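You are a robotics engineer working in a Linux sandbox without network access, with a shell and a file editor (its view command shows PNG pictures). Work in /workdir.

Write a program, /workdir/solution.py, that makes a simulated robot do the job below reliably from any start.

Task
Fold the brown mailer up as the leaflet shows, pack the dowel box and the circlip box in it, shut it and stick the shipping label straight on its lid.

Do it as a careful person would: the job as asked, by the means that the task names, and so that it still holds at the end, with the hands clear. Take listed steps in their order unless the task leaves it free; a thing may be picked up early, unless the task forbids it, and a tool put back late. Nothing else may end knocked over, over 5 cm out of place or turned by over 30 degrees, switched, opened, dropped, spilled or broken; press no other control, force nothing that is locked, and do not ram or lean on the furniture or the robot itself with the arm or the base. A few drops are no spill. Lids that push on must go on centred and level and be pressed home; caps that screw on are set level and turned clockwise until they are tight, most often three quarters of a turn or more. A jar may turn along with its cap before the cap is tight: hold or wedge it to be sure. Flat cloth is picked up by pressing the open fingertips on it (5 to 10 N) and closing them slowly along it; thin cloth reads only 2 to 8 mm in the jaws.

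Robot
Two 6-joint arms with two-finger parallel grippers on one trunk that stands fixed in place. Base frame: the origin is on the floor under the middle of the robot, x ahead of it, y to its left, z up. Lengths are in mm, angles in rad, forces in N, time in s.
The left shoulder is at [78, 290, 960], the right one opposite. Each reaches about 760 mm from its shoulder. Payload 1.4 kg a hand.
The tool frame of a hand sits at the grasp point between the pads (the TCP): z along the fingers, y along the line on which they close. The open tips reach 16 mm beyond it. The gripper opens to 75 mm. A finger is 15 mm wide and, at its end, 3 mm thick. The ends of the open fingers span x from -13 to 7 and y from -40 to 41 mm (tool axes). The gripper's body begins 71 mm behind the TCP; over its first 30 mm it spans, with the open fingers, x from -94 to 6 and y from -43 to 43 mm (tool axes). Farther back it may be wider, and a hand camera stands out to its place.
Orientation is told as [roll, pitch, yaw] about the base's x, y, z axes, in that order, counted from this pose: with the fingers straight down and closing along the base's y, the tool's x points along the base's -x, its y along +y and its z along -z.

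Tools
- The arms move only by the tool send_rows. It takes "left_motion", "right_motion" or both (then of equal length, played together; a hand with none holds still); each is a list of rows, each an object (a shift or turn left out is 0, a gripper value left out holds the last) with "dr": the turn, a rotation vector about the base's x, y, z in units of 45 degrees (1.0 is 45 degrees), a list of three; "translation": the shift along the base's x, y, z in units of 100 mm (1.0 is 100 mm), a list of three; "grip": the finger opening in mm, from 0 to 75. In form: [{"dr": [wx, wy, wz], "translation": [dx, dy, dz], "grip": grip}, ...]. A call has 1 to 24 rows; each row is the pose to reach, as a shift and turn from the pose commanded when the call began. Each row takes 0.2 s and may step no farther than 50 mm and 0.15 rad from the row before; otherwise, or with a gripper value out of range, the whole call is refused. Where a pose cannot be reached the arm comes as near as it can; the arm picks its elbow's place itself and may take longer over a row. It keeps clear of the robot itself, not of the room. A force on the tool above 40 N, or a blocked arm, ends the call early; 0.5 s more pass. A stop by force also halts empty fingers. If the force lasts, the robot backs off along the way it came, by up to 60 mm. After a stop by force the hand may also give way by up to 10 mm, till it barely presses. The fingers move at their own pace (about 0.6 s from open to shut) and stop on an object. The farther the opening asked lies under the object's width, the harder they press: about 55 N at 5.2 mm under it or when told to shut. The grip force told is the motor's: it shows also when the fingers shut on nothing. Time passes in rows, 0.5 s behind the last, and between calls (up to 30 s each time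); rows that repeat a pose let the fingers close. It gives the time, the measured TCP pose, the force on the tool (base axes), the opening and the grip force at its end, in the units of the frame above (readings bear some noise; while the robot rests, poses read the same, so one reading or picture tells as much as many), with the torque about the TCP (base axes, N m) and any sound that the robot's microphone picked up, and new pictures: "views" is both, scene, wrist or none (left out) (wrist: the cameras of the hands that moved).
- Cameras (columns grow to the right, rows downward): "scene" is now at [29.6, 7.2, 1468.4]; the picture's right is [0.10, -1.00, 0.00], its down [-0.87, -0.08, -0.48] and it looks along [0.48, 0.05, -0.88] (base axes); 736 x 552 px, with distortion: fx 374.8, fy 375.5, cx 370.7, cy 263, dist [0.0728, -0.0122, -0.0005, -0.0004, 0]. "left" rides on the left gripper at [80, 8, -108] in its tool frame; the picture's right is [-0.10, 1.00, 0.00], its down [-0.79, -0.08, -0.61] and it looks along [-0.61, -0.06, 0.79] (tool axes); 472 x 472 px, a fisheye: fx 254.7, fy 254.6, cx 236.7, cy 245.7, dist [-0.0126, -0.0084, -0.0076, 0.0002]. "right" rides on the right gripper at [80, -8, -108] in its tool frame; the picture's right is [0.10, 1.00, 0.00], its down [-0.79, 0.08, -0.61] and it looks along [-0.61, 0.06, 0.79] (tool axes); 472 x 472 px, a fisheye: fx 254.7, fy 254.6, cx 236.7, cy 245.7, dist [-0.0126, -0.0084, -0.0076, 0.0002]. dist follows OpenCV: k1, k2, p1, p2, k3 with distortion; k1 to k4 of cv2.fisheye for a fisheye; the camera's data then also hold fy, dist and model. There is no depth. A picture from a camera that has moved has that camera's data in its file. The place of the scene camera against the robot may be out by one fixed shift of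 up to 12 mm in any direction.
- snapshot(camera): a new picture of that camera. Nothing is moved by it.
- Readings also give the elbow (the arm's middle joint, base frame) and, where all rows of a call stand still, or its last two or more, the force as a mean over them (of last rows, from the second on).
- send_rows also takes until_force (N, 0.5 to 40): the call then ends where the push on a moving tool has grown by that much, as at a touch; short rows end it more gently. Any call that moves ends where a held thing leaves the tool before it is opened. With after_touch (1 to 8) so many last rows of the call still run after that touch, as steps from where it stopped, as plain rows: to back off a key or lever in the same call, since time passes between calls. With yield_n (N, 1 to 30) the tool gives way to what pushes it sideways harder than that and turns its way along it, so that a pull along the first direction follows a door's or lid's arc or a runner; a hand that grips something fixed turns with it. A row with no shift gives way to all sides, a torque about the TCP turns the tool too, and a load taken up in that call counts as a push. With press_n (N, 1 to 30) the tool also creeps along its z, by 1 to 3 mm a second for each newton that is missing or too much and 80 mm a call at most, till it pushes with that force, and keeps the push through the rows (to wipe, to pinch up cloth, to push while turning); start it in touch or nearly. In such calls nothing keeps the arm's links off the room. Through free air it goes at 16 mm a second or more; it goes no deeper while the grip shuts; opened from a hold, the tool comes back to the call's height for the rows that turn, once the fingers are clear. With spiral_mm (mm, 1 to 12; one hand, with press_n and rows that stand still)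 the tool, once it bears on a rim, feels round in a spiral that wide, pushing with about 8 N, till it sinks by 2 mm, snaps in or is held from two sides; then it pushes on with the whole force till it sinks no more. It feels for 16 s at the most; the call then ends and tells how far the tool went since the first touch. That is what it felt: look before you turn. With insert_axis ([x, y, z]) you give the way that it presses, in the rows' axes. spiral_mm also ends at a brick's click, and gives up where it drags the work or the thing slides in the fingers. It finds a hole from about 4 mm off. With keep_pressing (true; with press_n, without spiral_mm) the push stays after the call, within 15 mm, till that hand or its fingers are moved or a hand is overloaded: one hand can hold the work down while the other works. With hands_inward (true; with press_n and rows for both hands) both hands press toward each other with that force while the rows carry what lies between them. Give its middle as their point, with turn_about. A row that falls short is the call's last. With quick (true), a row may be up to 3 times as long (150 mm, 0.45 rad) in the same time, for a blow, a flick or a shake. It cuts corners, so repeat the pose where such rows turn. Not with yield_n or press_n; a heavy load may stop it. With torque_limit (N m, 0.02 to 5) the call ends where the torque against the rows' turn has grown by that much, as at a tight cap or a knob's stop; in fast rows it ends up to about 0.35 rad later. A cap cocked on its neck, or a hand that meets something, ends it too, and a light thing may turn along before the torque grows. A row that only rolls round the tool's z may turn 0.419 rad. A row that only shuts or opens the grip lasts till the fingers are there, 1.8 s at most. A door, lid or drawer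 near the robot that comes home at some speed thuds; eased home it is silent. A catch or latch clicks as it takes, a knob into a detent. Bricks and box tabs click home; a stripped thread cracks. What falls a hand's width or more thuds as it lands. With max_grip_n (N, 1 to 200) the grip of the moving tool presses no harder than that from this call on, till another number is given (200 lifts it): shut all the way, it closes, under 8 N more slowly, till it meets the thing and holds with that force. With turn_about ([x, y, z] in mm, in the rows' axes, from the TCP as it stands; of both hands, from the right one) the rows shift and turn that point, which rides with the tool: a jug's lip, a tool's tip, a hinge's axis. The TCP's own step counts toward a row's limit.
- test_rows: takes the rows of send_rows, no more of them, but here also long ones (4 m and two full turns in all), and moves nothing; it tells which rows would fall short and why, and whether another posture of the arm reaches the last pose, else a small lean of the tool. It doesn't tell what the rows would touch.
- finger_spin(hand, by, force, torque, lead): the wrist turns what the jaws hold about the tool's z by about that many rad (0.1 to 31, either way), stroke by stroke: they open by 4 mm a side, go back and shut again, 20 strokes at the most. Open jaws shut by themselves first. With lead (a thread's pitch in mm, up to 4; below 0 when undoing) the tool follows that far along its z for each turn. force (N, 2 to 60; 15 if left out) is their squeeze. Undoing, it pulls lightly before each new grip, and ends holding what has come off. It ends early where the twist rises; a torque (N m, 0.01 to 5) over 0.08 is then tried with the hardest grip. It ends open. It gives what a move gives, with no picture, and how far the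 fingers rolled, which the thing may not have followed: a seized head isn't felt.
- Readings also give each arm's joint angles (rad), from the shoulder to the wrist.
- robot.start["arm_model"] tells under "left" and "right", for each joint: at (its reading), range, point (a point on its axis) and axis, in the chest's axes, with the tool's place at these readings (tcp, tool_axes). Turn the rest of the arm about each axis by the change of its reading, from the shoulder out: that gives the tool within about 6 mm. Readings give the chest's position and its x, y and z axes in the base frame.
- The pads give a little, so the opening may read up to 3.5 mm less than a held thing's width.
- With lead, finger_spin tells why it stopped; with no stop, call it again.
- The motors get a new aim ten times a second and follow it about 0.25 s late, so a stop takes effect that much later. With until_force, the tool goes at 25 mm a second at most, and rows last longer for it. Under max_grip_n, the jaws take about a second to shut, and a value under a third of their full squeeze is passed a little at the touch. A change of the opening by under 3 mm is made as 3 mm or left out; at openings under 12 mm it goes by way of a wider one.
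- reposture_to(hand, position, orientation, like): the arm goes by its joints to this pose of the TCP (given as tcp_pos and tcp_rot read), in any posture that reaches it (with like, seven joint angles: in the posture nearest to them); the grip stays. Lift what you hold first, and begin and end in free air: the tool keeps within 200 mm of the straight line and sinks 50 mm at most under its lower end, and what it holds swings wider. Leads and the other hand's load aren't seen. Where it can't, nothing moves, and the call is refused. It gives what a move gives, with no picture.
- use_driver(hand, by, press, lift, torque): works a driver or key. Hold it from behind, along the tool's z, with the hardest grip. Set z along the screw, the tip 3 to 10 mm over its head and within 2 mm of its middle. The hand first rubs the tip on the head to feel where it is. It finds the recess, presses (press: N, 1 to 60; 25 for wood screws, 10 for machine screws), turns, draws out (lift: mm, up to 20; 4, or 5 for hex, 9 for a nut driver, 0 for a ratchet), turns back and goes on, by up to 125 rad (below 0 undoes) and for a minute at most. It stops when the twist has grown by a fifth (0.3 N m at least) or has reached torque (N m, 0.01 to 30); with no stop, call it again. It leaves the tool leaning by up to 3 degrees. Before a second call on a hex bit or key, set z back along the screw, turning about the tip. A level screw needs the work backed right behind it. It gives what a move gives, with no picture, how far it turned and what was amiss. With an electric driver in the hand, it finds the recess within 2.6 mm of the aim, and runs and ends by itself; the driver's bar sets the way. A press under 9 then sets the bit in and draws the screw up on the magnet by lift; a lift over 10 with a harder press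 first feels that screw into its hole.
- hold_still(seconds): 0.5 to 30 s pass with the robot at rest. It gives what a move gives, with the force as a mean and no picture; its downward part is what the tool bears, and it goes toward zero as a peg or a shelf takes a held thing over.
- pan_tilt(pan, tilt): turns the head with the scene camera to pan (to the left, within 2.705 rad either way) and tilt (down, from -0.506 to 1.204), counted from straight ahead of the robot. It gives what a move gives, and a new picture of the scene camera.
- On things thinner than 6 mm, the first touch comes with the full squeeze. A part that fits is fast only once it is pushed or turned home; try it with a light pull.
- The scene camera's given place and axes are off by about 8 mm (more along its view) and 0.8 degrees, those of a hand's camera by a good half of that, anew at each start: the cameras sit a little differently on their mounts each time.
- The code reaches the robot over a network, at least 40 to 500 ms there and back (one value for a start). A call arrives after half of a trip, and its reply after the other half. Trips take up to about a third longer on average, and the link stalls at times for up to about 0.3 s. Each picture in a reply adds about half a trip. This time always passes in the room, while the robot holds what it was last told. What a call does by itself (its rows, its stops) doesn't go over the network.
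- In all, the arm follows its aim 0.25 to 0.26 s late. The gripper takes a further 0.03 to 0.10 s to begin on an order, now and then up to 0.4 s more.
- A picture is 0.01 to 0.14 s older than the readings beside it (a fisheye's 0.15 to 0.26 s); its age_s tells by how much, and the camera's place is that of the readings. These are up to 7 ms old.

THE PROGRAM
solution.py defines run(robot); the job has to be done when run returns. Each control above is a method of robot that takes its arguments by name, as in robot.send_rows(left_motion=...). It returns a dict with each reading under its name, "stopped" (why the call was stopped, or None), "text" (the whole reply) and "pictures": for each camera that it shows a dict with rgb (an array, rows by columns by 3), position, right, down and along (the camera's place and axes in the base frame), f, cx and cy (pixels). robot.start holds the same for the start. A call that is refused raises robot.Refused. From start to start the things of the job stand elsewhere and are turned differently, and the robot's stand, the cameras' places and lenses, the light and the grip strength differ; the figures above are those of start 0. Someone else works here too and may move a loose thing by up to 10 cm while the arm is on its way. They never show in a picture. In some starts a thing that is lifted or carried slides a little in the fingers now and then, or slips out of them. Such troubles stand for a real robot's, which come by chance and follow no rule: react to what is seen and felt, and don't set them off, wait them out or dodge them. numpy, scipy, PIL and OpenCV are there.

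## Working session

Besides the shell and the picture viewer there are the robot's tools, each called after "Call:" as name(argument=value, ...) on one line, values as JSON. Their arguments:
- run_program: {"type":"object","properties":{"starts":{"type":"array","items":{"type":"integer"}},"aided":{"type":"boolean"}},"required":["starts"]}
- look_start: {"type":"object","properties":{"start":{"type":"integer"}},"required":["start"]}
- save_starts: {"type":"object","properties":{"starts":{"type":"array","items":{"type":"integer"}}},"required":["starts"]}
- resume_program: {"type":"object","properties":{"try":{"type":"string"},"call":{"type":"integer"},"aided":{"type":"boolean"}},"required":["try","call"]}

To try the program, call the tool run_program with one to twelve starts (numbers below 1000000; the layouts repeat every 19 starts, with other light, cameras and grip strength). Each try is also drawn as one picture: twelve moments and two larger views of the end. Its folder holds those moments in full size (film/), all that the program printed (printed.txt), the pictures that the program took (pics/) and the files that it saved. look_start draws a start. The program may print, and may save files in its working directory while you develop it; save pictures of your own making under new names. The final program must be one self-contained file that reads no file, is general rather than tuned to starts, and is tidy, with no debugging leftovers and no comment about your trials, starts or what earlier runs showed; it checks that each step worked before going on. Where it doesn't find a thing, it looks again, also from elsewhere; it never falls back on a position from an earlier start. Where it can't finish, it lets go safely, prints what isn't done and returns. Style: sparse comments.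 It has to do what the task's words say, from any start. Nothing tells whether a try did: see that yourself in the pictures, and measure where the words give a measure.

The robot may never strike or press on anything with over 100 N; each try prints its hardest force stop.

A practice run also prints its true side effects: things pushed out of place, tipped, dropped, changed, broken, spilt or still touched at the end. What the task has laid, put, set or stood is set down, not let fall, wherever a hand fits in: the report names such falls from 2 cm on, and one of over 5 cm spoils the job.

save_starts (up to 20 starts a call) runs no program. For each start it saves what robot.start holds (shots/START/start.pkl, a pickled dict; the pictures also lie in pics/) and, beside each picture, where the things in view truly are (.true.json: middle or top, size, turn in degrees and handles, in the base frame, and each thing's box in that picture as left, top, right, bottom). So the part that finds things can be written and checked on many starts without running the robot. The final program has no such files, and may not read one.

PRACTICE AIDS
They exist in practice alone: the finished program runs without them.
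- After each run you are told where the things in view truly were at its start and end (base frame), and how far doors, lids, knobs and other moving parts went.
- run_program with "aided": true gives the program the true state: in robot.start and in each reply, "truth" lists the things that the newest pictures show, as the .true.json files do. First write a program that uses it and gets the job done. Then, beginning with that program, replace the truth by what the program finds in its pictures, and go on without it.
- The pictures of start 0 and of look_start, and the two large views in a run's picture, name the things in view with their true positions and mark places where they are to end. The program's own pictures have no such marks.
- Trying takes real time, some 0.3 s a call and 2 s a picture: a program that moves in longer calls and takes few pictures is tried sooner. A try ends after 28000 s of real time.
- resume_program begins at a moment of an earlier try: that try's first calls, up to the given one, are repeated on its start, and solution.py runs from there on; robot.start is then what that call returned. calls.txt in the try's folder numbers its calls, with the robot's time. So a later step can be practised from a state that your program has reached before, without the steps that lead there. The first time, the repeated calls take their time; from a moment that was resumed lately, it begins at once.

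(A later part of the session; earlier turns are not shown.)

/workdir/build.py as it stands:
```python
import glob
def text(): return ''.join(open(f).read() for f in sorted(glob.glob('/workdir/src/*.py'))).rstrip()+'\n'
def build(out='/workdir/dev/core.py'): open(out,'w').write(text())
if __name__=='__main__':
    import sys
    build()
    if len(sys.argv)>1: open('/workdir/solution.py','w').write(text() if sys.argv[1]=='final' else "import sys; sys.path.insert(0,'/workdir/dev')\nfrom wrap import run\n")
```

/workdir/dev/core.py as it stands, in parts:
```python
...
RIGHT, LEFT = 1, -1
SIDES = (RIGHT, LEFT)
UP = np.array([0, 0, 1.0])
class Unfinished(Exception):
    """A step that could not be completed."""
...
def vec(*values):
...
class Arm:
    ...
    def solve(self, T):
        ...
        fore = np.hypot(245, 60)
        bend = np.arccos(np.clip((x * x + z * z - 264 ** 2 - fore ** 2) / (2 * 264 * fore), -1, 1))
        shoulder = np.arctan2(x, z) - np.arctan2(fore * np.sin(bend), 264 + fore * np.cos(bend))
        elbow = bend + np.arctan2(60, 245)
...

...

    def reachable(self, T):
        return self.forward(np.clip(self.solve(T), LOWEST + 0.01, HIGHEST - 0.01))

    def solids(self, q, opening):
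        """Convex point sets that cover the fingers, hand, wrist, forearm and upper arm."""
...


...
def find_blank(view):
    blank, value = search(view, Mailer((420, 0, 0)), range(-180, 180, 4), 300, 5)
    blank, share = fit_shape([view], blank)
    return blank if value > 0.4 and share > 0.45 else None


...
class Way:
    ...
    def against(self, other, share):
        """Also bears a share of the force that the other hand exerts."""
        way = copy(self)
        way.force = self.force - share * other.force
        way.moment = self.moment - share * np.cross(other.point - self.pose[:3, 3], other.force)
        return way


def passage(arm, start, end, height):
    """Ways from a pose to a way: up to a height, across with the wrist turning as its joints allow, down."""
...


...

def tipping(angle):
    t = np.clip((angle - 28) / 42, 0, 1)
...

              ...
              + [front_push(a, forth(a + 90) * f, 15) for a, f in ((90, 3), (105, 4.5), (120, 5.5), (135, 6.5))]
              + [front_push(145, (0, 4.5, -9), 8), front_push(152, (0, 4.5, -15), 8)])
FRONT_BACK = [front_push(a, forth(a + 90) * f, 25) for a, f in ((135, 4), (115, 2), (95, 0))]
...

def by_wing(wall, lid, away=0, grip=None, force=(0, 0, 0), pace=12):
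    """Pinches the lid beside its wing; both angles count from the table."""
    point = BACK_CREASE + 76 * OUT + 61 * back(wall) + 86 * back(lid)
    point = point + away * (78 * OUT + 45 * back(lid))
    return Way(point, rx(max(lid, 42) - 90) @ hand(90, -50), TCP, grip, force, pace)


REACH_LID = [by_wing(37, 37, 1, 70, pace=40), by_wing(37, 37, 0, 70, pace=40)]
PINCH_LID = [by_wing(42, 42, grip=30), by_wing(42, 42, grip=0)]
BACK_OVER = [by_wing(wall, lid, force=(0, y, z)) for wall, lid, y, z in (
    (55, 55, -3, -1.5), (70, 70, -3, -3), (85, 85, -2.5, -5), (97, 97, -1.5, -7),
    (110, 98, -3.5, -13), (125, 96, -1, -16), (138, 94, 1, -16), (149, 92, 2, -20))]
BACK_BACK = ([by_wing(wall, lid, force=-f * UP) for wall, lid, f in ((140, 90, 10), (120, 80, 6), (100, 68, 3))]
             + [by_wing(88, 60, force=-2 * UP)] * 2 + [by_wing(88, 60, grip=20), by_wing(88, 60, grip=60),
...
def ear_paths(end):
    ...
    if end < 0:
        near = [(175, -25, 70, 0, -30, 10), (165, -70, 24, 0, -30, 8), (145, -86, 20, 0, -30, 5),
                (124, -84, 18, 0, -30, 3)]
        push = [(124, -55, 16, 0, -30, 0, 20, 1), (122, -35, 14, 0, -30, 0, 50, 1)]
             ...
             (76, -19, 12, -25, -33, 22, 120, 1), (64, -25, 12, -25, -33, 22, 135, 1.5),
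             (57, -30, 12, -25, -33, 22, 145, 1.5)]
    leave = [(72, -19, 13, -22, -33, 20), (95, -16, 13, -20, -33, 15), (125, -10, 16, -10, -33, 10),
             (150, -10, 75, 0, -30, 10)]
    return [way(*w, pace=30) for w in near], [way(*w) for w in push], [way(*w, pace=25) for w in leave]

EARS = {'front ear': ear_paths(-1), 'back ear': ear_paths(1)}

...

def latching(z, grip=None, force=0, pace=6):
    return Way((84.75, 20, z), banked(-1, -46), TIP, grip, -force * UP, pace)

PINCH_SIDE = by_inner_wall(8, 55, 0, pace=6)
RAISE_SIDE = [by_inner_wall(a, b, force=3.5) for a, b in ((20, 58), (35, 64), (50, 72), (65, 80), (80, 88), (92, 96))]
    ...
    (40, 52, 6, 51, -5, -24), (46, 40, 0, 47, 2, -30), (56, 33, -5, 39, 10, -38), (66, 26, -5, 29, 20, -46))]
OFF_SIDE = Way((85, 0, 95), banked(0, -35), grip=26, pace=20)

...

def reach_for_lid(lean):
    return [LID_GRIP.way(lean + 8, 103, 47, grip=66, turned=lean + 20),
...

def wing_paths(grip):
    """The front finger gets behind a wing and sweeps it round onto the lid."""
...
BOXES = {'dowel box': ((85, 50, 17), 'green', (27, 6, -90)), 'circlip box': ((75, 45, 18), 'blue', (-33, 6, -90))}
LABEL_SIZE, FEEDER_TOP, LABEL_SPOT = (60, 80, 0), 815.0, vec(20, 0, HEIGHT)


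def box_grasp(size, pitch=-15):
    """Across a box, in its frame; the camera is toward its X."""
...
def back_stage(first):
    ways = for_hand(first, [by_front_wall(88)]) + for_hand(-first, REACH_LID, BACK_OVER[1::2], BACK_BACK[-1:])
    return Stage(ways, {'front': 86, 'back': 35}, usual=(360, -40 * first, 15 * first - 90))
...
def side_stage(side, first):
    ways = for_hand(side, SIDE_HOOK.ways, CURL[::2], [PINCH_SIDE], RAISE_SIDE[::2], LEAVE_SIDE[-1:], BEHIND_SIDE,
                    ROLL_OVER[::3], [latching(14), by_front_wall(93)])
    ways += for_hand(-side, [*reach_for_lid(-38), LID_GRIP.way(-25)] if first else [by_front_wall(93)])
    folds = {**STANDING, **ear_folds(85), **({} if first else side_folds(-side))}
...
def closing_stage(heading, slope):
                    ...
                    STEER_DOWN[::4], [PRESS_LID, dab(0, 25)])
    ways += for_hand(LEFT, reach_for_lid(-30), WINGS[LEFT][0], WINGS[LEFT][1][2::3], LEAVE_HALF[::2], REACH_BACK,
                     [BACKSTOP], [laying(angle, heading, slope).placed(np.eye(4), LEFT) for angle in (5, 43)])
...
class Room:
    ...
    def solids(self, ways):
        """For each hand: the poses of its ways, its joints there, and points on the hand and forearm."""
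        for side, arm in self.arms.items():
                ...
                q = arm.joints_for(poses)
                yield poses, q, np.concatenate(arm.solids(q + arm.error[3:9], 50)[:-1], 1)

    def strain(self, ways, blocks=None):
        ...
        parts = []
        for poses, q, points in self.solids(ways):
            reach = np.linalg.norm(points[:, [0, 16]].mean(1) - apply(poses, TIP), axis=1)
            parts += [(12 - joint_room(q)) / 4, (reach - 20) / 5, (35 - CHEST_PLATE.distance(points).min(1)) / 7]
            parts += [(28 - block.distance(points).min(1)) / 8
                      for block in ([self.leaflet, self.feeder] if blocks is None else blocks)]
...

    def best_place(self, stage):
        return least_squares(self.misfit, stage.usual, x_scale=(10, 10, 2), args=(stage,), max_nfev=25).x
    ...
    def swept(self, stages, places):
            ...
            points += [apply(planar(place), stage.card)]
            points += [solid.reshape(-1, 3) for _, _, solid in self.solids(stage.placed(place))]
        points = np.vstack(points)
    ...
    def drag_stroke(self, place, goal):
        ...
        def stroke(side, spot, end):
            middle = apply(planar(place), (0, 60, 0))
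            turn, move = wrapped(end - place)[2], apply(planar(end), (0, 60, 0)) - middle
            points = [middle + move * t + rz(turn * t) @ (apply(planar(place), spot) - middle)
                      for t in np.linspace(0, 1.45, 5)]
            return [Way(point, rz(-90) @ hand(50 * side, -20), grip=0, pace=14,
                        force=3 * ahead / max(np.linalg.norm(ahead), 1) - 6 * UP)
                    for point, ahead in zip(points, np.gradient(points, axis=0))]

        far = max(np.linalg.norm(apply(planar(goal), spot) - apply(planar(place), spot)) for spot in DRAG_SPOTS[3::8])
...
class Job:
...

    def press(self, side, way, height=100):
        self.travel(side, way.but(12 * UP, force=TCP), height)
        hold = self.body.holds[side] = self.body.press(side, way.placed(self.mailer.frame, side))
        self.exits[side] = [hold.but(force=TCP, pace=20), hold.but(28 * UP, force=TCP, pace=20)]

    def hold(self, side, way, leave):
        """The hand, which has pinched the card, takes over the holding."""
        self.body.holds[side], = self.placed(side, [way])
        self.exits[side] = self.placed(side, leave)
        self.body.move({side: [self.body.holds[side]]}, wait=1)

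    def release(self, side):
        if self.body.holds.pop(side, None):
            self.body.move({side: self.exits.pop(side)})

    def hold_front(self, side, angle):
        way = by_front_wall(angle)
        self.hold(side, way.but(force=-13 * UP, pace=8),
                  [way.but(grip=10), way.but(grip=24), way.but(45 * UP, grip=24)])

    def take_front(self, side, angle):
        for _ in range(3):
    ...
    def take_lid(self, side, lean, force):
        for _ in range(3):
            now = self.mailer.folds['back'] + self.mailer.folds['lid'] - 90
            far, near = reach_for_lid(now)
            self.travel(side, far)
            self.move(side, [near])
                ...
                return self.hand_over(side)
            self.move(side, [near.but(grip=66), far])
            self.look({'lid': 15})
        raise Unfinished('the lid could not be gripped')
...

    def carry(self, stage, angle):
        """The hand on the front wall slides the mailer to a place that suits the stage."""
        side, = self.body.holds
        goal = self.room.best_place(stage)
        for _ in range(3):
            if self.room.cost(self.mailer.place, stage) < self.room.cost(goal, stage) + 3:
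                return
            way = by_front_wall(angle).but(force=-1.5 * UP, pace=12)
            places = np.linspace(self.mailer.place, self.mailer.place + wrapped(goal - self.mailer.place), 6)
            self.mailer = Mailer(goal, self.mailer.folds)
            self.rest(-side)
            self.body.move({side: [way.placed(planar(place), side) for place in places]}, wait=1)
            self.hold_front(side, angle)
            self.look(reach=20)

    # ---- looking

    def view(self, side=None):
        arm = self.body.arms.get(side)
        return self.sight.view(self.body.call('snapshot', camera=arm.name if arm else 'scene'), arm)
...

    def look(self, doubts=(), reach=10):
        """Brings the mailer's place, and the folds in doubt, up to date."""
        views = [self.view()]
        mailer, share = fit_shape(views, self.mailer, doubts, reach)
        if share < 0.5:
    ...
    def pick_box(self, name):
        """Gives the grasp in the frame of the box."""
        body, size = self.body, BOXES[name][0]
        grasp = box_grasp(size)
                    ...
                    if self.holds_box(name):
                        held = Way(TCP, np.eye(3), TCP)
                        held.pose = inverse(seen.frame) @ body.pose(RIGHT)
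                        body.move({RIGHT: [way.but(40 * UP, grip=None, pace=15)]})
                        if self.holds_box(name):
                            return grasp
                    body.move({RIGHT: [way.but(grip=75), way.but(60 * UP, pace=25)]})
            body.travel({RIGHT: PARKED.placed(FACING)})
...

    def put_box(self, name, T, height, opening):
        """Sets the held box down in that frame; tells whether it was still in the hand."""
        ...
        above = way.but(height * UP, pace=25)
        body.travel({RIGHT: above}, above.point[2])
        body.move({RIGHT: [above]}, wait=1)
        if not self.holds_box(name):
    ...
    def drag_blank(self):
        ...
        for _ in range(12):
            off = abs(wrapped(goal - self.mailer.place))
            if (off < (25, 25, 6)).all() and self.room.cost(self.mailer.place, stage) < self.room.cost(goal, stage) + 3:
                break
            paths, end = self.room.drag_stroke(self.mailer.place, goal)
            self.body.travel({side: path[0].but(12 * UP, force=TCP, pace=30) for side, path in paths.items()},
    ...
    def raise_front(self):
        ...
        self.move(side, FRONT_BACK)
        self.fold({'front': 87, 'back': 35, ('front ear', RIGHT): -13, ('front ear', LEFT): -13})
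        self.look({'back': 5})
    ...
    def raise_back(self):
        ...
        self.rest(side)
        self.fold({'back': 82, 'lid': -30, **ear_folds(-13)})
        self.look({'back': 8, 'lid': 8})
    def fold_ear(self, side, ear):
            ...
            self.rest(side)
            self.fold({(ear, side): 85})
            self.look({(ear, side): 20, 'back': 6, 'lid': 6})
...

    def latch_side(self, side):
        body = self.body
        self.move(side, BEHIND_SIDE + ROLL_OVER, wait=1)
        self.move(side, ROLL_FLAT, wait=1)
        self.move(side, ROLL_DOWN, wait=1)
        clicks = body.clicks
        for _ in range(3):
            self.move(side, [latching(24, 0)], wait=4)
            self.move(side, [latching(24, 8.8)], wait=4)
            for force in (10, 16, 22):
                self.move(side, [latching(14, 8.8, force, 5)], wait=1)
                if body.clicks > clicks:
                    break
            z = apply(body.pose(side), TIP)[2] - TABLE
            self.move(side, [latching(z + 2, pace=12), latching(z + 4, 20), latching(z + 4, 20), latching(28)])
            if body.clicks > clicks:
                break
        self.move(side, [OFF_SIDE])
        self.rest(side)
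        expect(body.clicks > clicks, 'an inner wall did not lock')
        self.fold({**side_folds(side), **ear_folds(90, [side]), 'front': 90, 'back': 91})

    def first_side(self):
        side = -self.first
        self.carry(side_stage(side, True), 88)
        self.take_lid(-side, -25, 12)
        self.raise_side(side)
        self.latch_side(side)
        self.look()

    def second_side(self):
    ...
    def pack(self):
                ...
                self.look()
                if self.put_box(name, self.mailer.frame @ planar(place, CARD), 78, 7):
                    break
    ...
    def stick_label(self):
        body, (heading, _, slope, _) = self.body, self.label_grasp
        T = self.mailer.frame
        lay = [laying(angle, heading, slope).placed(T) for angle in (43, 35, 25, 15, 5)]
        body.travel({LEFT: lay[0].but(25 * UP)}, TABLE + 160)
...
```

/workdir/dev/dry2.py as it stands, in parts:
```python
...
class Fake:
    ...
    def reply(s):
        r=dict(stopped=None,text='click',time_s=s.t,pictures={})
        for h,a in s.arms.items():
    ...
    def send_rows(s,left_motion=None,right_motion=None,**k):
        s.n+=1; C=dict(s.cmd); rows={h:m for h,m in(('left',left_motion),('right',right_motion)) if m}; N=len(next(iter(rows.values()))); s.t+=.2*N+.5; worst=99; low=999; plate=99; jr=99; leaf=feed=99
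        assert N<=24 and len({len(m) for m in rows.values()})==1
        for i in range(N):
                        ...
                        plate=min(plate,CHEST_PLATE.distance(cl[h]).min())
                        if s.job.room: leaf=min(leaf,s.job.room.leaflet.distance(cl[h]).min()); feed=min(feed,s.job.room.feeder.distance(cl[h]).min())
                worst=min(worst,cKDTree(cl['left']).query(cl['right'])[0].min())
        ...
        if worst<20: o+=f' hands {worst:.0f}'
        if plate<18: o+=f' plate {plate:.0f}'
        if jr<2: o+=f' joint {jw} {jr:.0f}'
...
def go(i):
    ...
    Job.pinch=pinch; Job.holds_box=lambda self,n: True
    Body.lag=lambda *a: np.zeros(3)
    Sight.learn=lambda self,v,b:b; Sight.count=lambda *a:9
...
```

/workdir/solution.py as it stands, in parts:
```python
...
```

```bash
cd /workdir; cat > /tmp/p3.py <<'EOF'
import sys; sys.path.insert(0,'/workdir/dev')
import pickle,numpy as np
from core import *
np.set_printoptions(precision=0,suppress=True,linewidth=200)
for s in (2,9,0,13,16):
    job=pickle.load(open(f'/workdir/runs/086_start{s}/state04.pkl','rb'))['job']; R=job.room
    print(s,'first',job.first,'front',R.front,'right',R.right,'leaf',R.leaflet.place,'err',np.degrees(R.arms[-1].error[3:9]),np.degrees(R.arms[1].error[3:9]))
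    for f in SIDES:
      for n,st in (('front',front_stage(f)),('back',back_stage(f))):
        p=R.best_place(st); print('  ',f,n,p,round(R.cost(p,st)),end='')
        for side,w in st.placed(p):
            q=R.arms[side].joints_for(w.pose)
            if joint_room(q)<4: print(' |',side,apply(inverse(planar(p)),w.point),np.degrees(q),end='')
        print()
EOF
python /tmp/p3.py | cut -c1-330
```

```text
2 first 1 front 290.5835054837189 right -396.325244519913 leaf [821. -16.  -2.] err [-0. -1.  0. -4. -0.  3.] [-1. -0.  0.  0.  2. -1.]
   1 front [410. -55. -72.] 1
   1 back [ 395. -114.  -69.] 46 | -1 [-154.  207.  117.] [ -7.  84.  13.  95. -64. -46.] | -1 [-76. 171.  90.] [-16.  87.  13.  73. -64. -26.]
   -1 front [ 416.   40. -102.] 3
   -1 back [ 393.   99. -110.] 45 | 1 [154. 207. 117.] [ 8. 84. 13. 95. 62. 48.] | 1 [ 76. 171.  90.] [17. 86. 13. 73. 63. 28.]
9 first 1 front 292.7093161835903 right -491.27596711682054 leaf [829. -95.   4.] err [-0. -1.  0. -5.  0.  2.] [-1. -1. -0.  0.  1. -1.]
   1 front [413. -54. -73.] 1
   1 back [ 397. -118.  -68.] 45 | -1 [-154.  207.  117.] [ -7.  84.  14.  94. -65. -44.] | -1 [-76. 171.  90.] [-16.  87.  14.  73. -64. -24.]
   -1 front [ 418.   35. -102.] 4
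   -1 back [ 397.   95. -112.] 22 | 1 [154. 207. 117.] [ 6. 84. 14. 94. 63. 47.]
0 first 1 front 203.69769061064846 right -382.0223442834781 leaf [719.   3.   2.] err [-0. -0.  0. -2.  1. -5.] [ 1. -1.  0. -2. -3. -1.]
   1 front [355. -58. -62.] 2
   1 back [323. -54. -67.] 1
   -1 front [ 356.   45. -118.] 1
   -1 back [ 334.   65. -113.] 1
13 first 1 front 230.61950562817418 right -438.2700157698935 leaf [777. -52.  -2.] err [ 0. -0.  0.  1. -1. -6.] [ 1. -1.  0.  0. -2. -0.]
   1 front [368. -52. -68.] 0
   1 back [338. -63. -68.] 1
   -1 front [ 368.   52. -112.] 0
   -1 back [ 369.  102. -110.] 24 | 1 [154. 207. 117.] [ 6. 84. 13. 95. 66. 48.]
16 first -1 front 297.83592101077284 right -382.33530498240384 leaf [847.   2.   3.] err [-0. -1.  0. -4.  2. -2.] [-0. -0. -0. -2.  1. -2.]
   1 front [419. -40. -75.] 3
   1 back [ 402. -111.  -68.] 44 | -1 [-154.  207.  117.] [ -6.  84.  14.  94. -66. -42.] | -1 [-76. 171.  90.] [-15.  87.  14.  73. -66. -21.]
   -1 front [ 420.   34. -103.] 5
   -1 back [ 414.   87. -115.] 23 | 1 [154. 207. 117.] [ 3. 83. 14. 94. 63. 46.]
```

```bash
cd /workdir; cat > dev/ed.py <<'EOF'
import glob
def sub(a,b,count=1):
    hits=[f for f in sorted(glob.glob('/workdir/src/*.py')) if a in open(f).read()]
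    assert len(hits)==1,(len(hits),a[:80])
    s=open(hits[0]).read(); assert count==0 or s.count(a)==count,(s.count(a),a[:80])
    open(hits[0],'w').write(s.replace(a,b))
def between(a,b,new):
    """replace from the start of a up to (not including) b"""
    hits=[f for f in sorted(glob.glob('/workdir/src/*.py')) if a in open(f).read()]
    assert len(hits)==1,(len(hits),a[:80])
    s=open(hits[0]).read(); assert s.count(a)==1,a; i=s.index(a); j=s.index(b,i+1) if b else len(s)
    open(hits[0],'w').write(s[:i]+new+s[j:])
EOF
cat > /tmp/e1.py <<'EOF'
import sys; sys.path.insert(0,'/workdir/dev')
from ed import *
sub("""    blank, share = fit_shape([view], blank)
    return blank if value > 0.4 and share > 0.45 else None""","""    return fit_shape([view], blank)[0] if value > 0.5 else None""")
# arm: continue the elbow beyond full stretch
sub("""        \"\"\"Joint angles for a pose or an array of poses; out of reach, the arm is stretched.\"\"\"""","""        \"\"\"Joint angles for a pose or an array of poses; out of reach, the elbow is overstretched.\"\"\"""")
sub("""        bend = np.arccos(np.clip((x * x + z * z - 264 ** 2 - fore ** 2) / (2 * 264 * fore), -1, 1))
""","""        stretch = (x * x + z * z - 264 ** 2 - fore ** 2) / (2 * 264 * fore)
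        bend = np.arccos(np.clip(stretch, -1, 1)) - 2 * np.clip(stretch - 1, 0, 0.5)
""")
between("    def reachable(self, T):","    def solids(self, q","")
sub("""        way = copy(self)
        way.force = self.force - share * other.force
        way.moment = self.moment - share * np.cross(other.point - self.pose[:3, 3], other.force)
""","""        way, load = copy(self), share * np.maximum(other.force, (-np.inf, -np.inf, 0))
        way.force = self.force - load
        way.moment = self.moment - np.cross(other.point - self.pose[:3, 3], load)
""")
sub("Also bears a share of the force that the other hand exerts.","Also bears a share of the other hand's force, of which the table takes the downward part.")
# paths
sub("""+ [front_push(145, (0, 4.5, -9), 8), front_push(152, (0, 4.5, -15), 8)])""","""+ [front_push(145, (0, 4.5, -9), 8), front_push(152, (0, 4.5, -15), 8), front_push(157, (0, 5, -22), 8)])""")
between("def by_wing(","BACK_BACK = ",'''def by_wing(wall, lid, away=0, grip=None, force=(0, 0, 0), pace=12):
    """Pinches the lid beside its wing; both angles count from the table."""
    point = BACK_CREASE + 76 * OUT + 61 * back(wall) + 86 * back(lid)
    point = point + away * (78 * OUT + 18 * back(lid))
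    return Way(point, rx(max(lid, 60) - 90) @ hand(90, -50), TCP, grip, force, pace)


REACH_LID = [by_wing(38, 38, 1, 70, pace=40), by_wing(38, 38, 0, 70, pace=40)]
PINCH_LID = [by_wing(52, 52, grip=45), by_wing(60, 60, grip=20), by_wing(60, 60, grip=0)]
BACK_OVER = [by_wing(wall, lid, force=(0, y, z)) for wall, lid, y, z in (
    (70, 70, -3, -3), (85, 85, -2.5, -5), (97, 97, -1.5, -7),
    (110, 98, -3.5, -13), (125, 96, -1, -16), (138, 94, 1, -16), (149, 92, 2, -20))]
''')
sub("BACK_OVER[1::2]","BACK_OVER[::2]")
sub("""        near = [(175, -25, 70, 0, -30, 10), (165, -70, 24, 0, -30, 8), (145, -86, 20, 0, -30, 5),
                (124, -84, 18, 0, -30, 3)]""","""        near = [(175, -25, 70, 0, -30, 10), (165, -75, 24, 0, -30, 8), (145, -91, 20, 0, -30, 5),
                (124, -89, 18, 0, -30, 3)]""")
sub("""             (57, -30, 12, -25, -33, 22, 145, 1.5)]
    leave = [(72, -19, 13, -22, -33, 20), (95, -16, 13, -20, -33, 15), (125, -10, 16, -10, -33, 10),
             (150, -10, 75, 0, -30, 10)]""","""             (57, -30, 12, -25, -33, 22, 145, 1.5), (54, -35, 12, -25, -33, 22, 155, 1.5)]
    leave = [(60, -22, 14, -25, -33, 22), (76, -13, 45, -20, -33, 18), (100, -5, 85, -10, -33, 12)]""")
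sub("EARS = {'front ear': ear_paths(-1), 'back ear': ear_paths(1)}","EARS = {'back ear': ear_paths(1), 'front ear': ear_paths(-1)}")
between("def reach_for_lid(lean):","def wing_paths",'''def reach_for_lid(wall, lid):
    """Ways beside the lid and onto it, for those folds."""
    lean, behind = wall + lid - 90, 61 * (back(wall) - UP)
    return [LID_GRIP.way(lean + 5, out, along, grip=68, turned=max(lean + 20, -25)).but(behind)
            for out, along in ((103, 30), (0, 0))]


''')
sub("reach_for_lid(-38)","reach_for_lid(74, -30)"); sub("reach_for_lid(-30)","reach_for_lid(90, -27)")
sub("def box_grasp(size, pitch=-15):","def box_grasp(size, pitch=-22):")
sub("LABEL_SIZE, FEEDER_TOP,","BESIDE = vec(190, -15, 100)\nLABEL_SIZE, FEEDER_TOP,")
# planner
sub("""        for poses, q, points in self.solids(ways):
            reach = np.linalg.norm(points[:, [0, 16]].mean(1) - apply(poses, TIP), axis=1)
            parts += [(12 - joint_room(q)) / 4, (reach - 20) / 5, (35 - CHEST_PLATE.distance(points).min(1)) / 7]
""","""        for q, points in self.solids(ways):
            parts += [(12 - joint_room(q)) / 4, (35 - CHEST_PLATE.distance(points).min(1)) / 7]
""")
sub("For each hand: the poses of its ways, its joints there, and points on the hand and forearm.","For each hand: its joints at its ways, and points on the hand and forearm.")
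sub("yield poses, q, np","yield q, np"); sub("for _, _, solid in self.solids","for _, solid in self.solids")
# job
between("    def press(self, side, way, height=100):","    def take_front(",'''    def press(self, side, way, height=100):
        self.travel(side, way.but(12 * UP, force=TCP), height)
        self.body.holds[side] = self.body.press(side, way.placed(self.mailer.frame, side))
        self.exits[side] = [way.but(force=TCP, pace=20), way.but(28 * UP, force=TCP, pace=20)]

    def hold(self, side, way, leave):
        """The hand, which has pinched the card, takes over the holding."""
        self.body.holds[side], = self.placed(side, [way])
        self.exits[side] = leave
        self.body.move({side: [self.body.holds[side]]}, wait=1)

    def release(self, side):
        if self.body.holds.pop(side, None):
            self.move(side, self.exits.pop(side))

    def hold_front(self, side, angle):
        self.hold(side, by_front_wall(angle).but(force=-13 * UP, pace=8), LEAVE_FRONT)

''')
sub("""def tipping(angle):""","""NUDGE_FRONT = by_front_wall(94).but((0, 12.5, 0), grip=28, force=(0, 1.2, 0), pace=10)
LEAVE_FRONT = [by_front_wall(90).but(grip=10), by_front_wall(90).but(grip=28), NUDGE_FRONT, NUDGE_FRONT,
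               by_front_wall(90), by_front_wall(90).but(45 * UP)]


def tipping(angle):""")
sub("""            now = self.mailer.folds['back'] + self.mailer.folds['lid'] - 90
            far, near = reach_for_lid(now)
""","""            far, near = reach_for_lid(self.mailer.folds['back'], self.mailer.folds['lid'])
""")
sub("""            self.move(side, [near.but(grip=66), far])
            self.look({'lid': 15})""","""            self.move(side, [near, far])
            self.look({'back': 10, 'lid': 15})""")
between("    def carry(self, stage, angle):","    # ---- looking",'''    def carry(self, stage, angle):
        """The hand on the front wall slides the mailer to a place that suits the stage."""
        side, = self.body.holds
        goal = self.room.best_place(stage)
        way = by_front_wall(angle).but(force=-1.5 * UP, pace=12)
        for _ in range(2):
            if self.room.suits(self.mailer.place, goal, stage):
                return
            self.rest(-side)
            places = np.linspace(self.mailer.place, self.mailer.place + wrapped(goal - self.mailer.place), 6)
            path = pushing([way.placed(planar(place), side) for place in places], 1.5)
            self.body.move({side: path}, wait=1)
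            self.body.holds[side] = path[-1]
            self.mailer = Mailer(goal, self.mailer.folds)
            self.look(reach=20)
            self.hold_front(side, angle)

''')
sub("""def passage(""","""def pushing(ways, force):
    \"\"\"The ways with that force added along their course.\"\"\"
    course = np.gradient([way.point for way in ways], axis=0)
    return [way.but(force=way.force + force * d / max(np.linalg.norm(d), 0.5)) for way, d in zip(ways, course)]


def passage(""")
sub("""            return [Way(point, rz(-90) @ hand(50 * side, -20), grip=0, pace=14,
                        force=3 * ahead / max(np.linalg.norm(ahead), 1) - 6 * UP)
                    for point, ahead in zip(points, np.gradient(points, axis=0))]
""","""            turn = rz(-90) @ hand(50 * side, -20)
            return pushing([Way(point, turn, grip=0, force=-6 * UP, pace=14) for point in points], 3)
""")
sub("turn, move = wrapped(end - place)[2]","angle, move = wrapped(end - place)[2]"); sub("rz(turn * t) @ (apply(planar(place), spot)","rz(angle * t) @ (apply(planar(place), spot)")
sub("""    def best_place(self, stage):""","""    def suits(self, place, goal, stage):
        off = abs(wrapped(goal - place))
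        return (off < (7, 7, 2.5)).all() or (off < (25, 25, 7)).all() and (
            self.cost(place, stage) < self.cost(goal, stage) + 3)

    def best_place(self, stage):""")
sub("""            off = abs(wrapped(goal - self.mailer.place))
            if (off < (25, 25, 6)).all() and self.room.cost(self.mailer.place, stage) < self.room.cost(goal, stage) + 3:
                break
""","""            before = self.mailer.place
            if self.room.suits(before, goal, stage):
                break
""")
sub("""            self.look(reach=20)
        expect((off < (40, 40, 10)).all(), 'the mailer could not be brought within reach')""","""            self.look(reach=20)
            near = (abs(wrapped(goal - self.mailer.place)) < (20, 20, 7)).all()
            if near and (abs(wrapped(self.mailer.place - before)) < (3, 3, 1)).all():
                break
        else:
            raise Unfinished('the mailer could not be brought within reach')""")
sub("('front ear', RIGHT): -13, ('front ear', LEFT): -13})","('front ear', RIGHT): -19, ('front ear', LEFT): -19})")
sub("self.fold({'back': 82, 'lid': -30, **ear_folds(-13)})","self.fold({'back': 82, 'lid': -30, ('back ear', RIGHT): -13, ('back ear', LEFT): -13})")
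sub("self.fold({(ear, side): 85})","self.fold({(ear, side): 90})")
# packing
sub("""    def put_box(self, name, T, height, opening):""","""    def put_box(self, name, T, height, opening, via=None):""")
sub("""        body.travel({RIGHT: above}, above.point[2])
        body.move({RIGHT: [above]}, wait=1)""","""        body.travel({RIGHT: above if via is None else above.but(via - above.point)}, above.point[2])
        body.move({RIGHT: [above]}, wait=1)""")
sub("""                if self.put_box(name, self.mailer.frame @ planar(place, CARD), 78, 7):""","""                T = self.mailer.frame
                if self.put_box(name, T @ planar(place, CARD), 86, 7, apply(T, BESIDE)):""")
sub("""                        held = Way(TCP, np.eye(3), TCP)
                        held.pose = inverse(seen.frame) @ body.pose(RIGHT)
""","")
sub("                            return grasp\n","                            return\n")
sub('''        """Gives the grasp in the frame of the box."""\n''','')
EOF
python /tmp/e1.py && python build.py dev && python /tmp/p3.py | cut -c1-200
```

```text
2 first 1 front 290.5835054837189 right -396.325244519913 leaf [821. -16.  -2.] err [-0. -1.  0. -4. -0.  3.] [-1. -0.  0.  0.  2. -1.]
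   1 front [410. -55. -72.] 1
   1 back [390. -47. -73.] 0
   -1 front [ 416.   40. -102.] 3
   -1 back [ 387.   41. -105.] 0
9 first 1 front 292.7093161835903 right -491.27596711682054 leaf [829. -95.   4.] err [-0. -1.  0. -5.  0.  2.] [-1. -1. -0.  0.  1. -1.]
   1 front [413. -54. -73.] 1
   1 back [392. -48. -73.] 0
   -1 front [ 418.   35. -102.] 4
   -1 back [ 389.   42. -105.] 0
0 first 1 front 203.69769061064846 right -382.0223442834781 leaf [719.   3.   2.] err [-0. -0.  0. -2.  1. -5.] [ 1. -1.  0. -2. -3. -1.]
   1 front [355. -58. -62.] 2
   1 back [331. -41. -72.] 0
   -1 front [ 356.   45. -118.] 1
   -1 back [ 341.   39. -107.] 0
13 first 1 front 230.61950562817418 right -438.2700157698935 leaf [777. -52.  -2.] err [ 0. -0.  0.  1. -1. -6.] [ 1. -1.  0.  0. -2. -0.]
   1 front [368. -52. -68.] 0
   1 back [360. -40. -75.] 0
   -1 front [ 368.   52. -112.] 0
   -1 back [ 360.   40. -105.] 0
16 first -1 front 297.83592101077284 right -382.33530498240384 leaf [847.   2.   3.] err [-0. -1.  0. -4.  2. -2.] [-0. -0. -0. -2.  1. -2.]
   1 front [419. -40. -75.] 3
   1 back [397. -53. -73.] 1
   -1 front [ 420.   34. -103.] 5
   -1 back [ 396.   46. -106.] 0
```

```bash
cd /workdir; cat > /tmp/e2.py <<'EOF'
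import sys; sys.path.insert(0,'/workdir/dev')
from ed import *
between("def latching(","PINCH_SIDE =",'''def latching(z, grip, bank=-1, force=0, pace=6):
    """Astride the doubled wall; banked inward, one fingertip bears on the foot of the inner wall."""
    return Way((85 - (42 - z) * sind(bank), 20, z), banked(bank, -46), TIP, grip, -force * UP, pace)


''')
sub("OFF_SIDE = Way((85, 0, 95), banked(0, -35), grip=26, pace=20)","""SQUEEZE_SIDE = latching(22, 0)
SEAT_SIDE = [latching(22, 12.5, -8), latching(22, 12.5, -8), latching(12, 12.5, -8, 8, 4)]
OFF_SIDE = [latching(16, 12.5, -3, pace=12), latching(18, 24), latching(30, 24),
            Way((85, 0, 95), banked(0, -35), grip=26, pace=20)]
PRESS_TOP = Way((81.5, -20, 66), hand(35, 3), (-3, 0, 14.5), 0, -18 * UP)""")
sub("[latching(14), by_front_wall(93)])","[SEAT_SIDE[-1], PRESS_TOP, by_front_wall(93)])")
between("    def latch_side(self, side):","    def first_side(",'''    def latch_side(self, side):
        body = self.body
        locked = {**side_folds(side), **ear_folds(90, [side]), 'front': 90, 'back': 91}
        for _ in range(4):
            clicks = body.clicks
            self.move(side, BEHIND_SIDE + ROLL_OVER, wait=1)
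            self.move(side, ROLL_FLAT, wait=1)
            self.move(side, ROLL_DOWN, wait=1)
            self.move(side, [SQUEEZE_SIDE], wait=4)
            self.move(side, SEAT_SIDE[:2], wait=1)
            self.move(side, SEAT_SIDE[2:], wait=1)
            self.move(side, OFF_SIDE)
            self.rest(side)
            stands = self.look_which(locked, side_folds(side, 50, 38, 68)) is locked
            if stands and body.clicks == clicks:
                self.press(side, PRESS_TOP)
                self.release(side)
                self.rest(side)
                self.look()
            if body.clicks > clicks:
                return
            self.travel(side, BEHIND_SIDE[0], 130)
        raise Unfinished('an inner wall did not lock')

''')
sub("""    def look(self, doubts=(), reach=10):
        \"\"\"Brings the mailer's place, and the folds in doubt, up to date.\"\"\"
        views = [self.view()]
""","""    def look_which(self, *outcomes):
        \"\"\"Tells which of these sets of folds the mailer shows.\"\"\"
        view = self.view()
        outcome = max(outcomes, key=lambda folds: likeness(view, self.mailer.changed(folds)))
        self.fold(outcome)
        self.look(view=view)
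        return outcome

    def look(self, doubts=(), reach=10, view=None):
        \"\"\"Brings the mailer's place, and the folds in doubt, up to date.\"\"\"
        views = [view or self.view()]
""")
sub("""        self.latch_side(side)
        self.look()
""","""        self.latch_side(side)
""")
sub("""        self.latch_side(side)
        self.look({'lid': 8})
""","""        self.latch_side(side)
""")
sub("""        self.carry(side_stage(side, True), 88)
        self.take_lid""","""        self.carry(side_stage(side, True), 88)
        self.take_lid""")
EOF
python /tmp/e2.py && python build.py dev; python - <<'EOF'
s=open('/workdir/dev/dry2.py').read()
s=s.replace("worst=99; low=999;","worst=99; card=99; low=999;")
s=s.replace("""                        if s.job.room:""","""                        if s.job.room and wh.endswith('travel') and a.side not in s.job.body.holds and 'drag' not in wh and 'press' not in wh and 'hook' not in wh:
                            if tree is None: tree=cKDTree(np.vstack([np.vstack([o.mean(0)+(o-o.mean(0))*t for t in np.linspace(.1,1,10)]) for o in s.job.mailer.outlines(1)]))
                            card=min(card,tree.query(cl[h])[0].min())
                        if s.job.room:""")
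s=s.replace("        assert N<=24","        wh=where(); tree=None\n        assert N<=24")
s=s.replace("        if plate<18","        if card<12: o+=f' card {card:.0f}'\n        if plate<18")
s=s.replace("    Body.lag=","    def lw(self,*o): self.view(); self.fold(o[0]); return o[0]\n    Job.look_which=lw\n    Body.lag=")
s=s.replace("text='click'","text='click' if 'latch_side/press' in where() else ''")
open('/workdir/dev/dry2.py','w').write(s)
EOF
(python dev/dry2.py 0 2 9 > /tmp/d1.txt 2>&1 &  python dev/dry2.py 11 13 16 > /tmp/d2.txt 2>&1; wait); cat /tmp/d1.txt /tmp/d2.txt | cut -c1-170 | grep -v stick_label
```

```text
   187 second_side/latch_side  hands 13
   188 second_side/latch_side  hands 19
   207 pack/pick_box/travel  leaf 8
   210 pack/pick_box  leaf 10
   230 pack/put_box  hands 14
   232 pack/put_box  hands 14
0 first -1 lab (20, 26, 38)  0:21 1:16 2:27 3:58 4:31 5:69 6:67 7:67 8:59 9:46 10:38 11:11 12:52 | calls 304 pics 56 t 561 cpu 24
   50 raise_front/press/travel/travel  joint ('left', 2) 1
   183 second_side/latch_side  hands 17
   203 pack/pick_box/travel  joint ('right', 2) 1
   267 take_label/travel  joint ('left', 3) 1
2 first 1 lab (0, 26, 30)  0:21 1:18 2:18 3:59 4:30 5:69 6:68 7:67 8:58 9:46 10:38 11:10 12:54 | calls 300 pics 55 t 559 cpu 26
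   180 second_side/latch_side  hands 16
   227 pack/put_box  hands 17
   229 pack/put_box  hands 17
   268 take_label/travel  joint ('left', 3) 1
9 first -1 lab (10, 26, 30)  0:21 1:0 2:35 3:58 4:30 5:69 6:67 7:67 8:74 9:46 10:38 11:10 12:53 | calls 301 pics 57 t 570 cpu 24
   70 raise_back/travel/travel  joint ('right', 3) 1
   172 second_side/latch_side  hands 16
   215 pack/put_box  hands 16
   217 pack/put_box  hands 16
11 first -1 lab (10, 26, 38)  0:21 1:0 2:26 3:59 4:26 5:69 6:68 7:67 8:66 9:45 10:38 11:11 12:53 | calls 289 pics 54 t 549 cpu 21
   27 clear_table/pick_box  plate 10
   29 clear_table/pick_box  plate 10
   30 clear_table/put_box/travel  plate 11
   211 second_side/latch_side  hands 16
   250 pack/put_box  hands 16
   252 pack/put_box  hands 16
13 first -1 lab (10, 26, 38)  0:21 1:34 2:55 3:58 4:30 5:69 6:67 7:67 8:53 9:45 10:37 11:11 12:53 | calls 324 pics 59 t 601 cpu 32
   58 raise_front/press/travel/travel  hands 18
   187 second_side/latch_side  hands 16
   223 pack/pick_box/travel  card 3
   275 take_label/travel  joint ('left', 3) 1
16 first 1 lab (10, 26, 30)  0:21 1:16 2:35 3:58 4:25 5:70 6:67 7:67 8:74 9:46 10:38 11:10 12:54 | calls 308 pics 57 t 581 cpu 21
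```

```bash
cd /workdir; ls; wc -l src/*.py; cat dev/cfg.json; cat solution.py | head -20; cat build.py
```

```text
build.py
dev
mont.py
pics
runs
shots
show.py
solution.py
src
start0
v
  161 src/a_geometry.py
  120 src/b_arm.py
   63 src/c_mailer.py
  257 src/d_vision.py
   77 src/e_sight.py
  166 src/f_motion.py
  313 src/g_paths.py
  197 src/h_plan.py
  540 src/i_job.py
 1894 total
{"wrist":1}
import sys; sys.path.insert(0,'/workdir/dev')
from wrap import run
import glob
def text(): return ''.join(open(f).read() for f in sorted(glob.glob('/workdir/src/*.py'))).rstrip()+'\n'
def build(out='/workdir/dev/core.py'): open(out,'w').write(text())
if __name__=='__main__':
    import sys
    build()
    if len(sys.argv)>1: open('/workdir/solution.py','w').write(text() if sys.argv[1]=='final' else "import sys; sys.path.insert(0,'/workdir/dev')\nfrom wrap import run\n")
```

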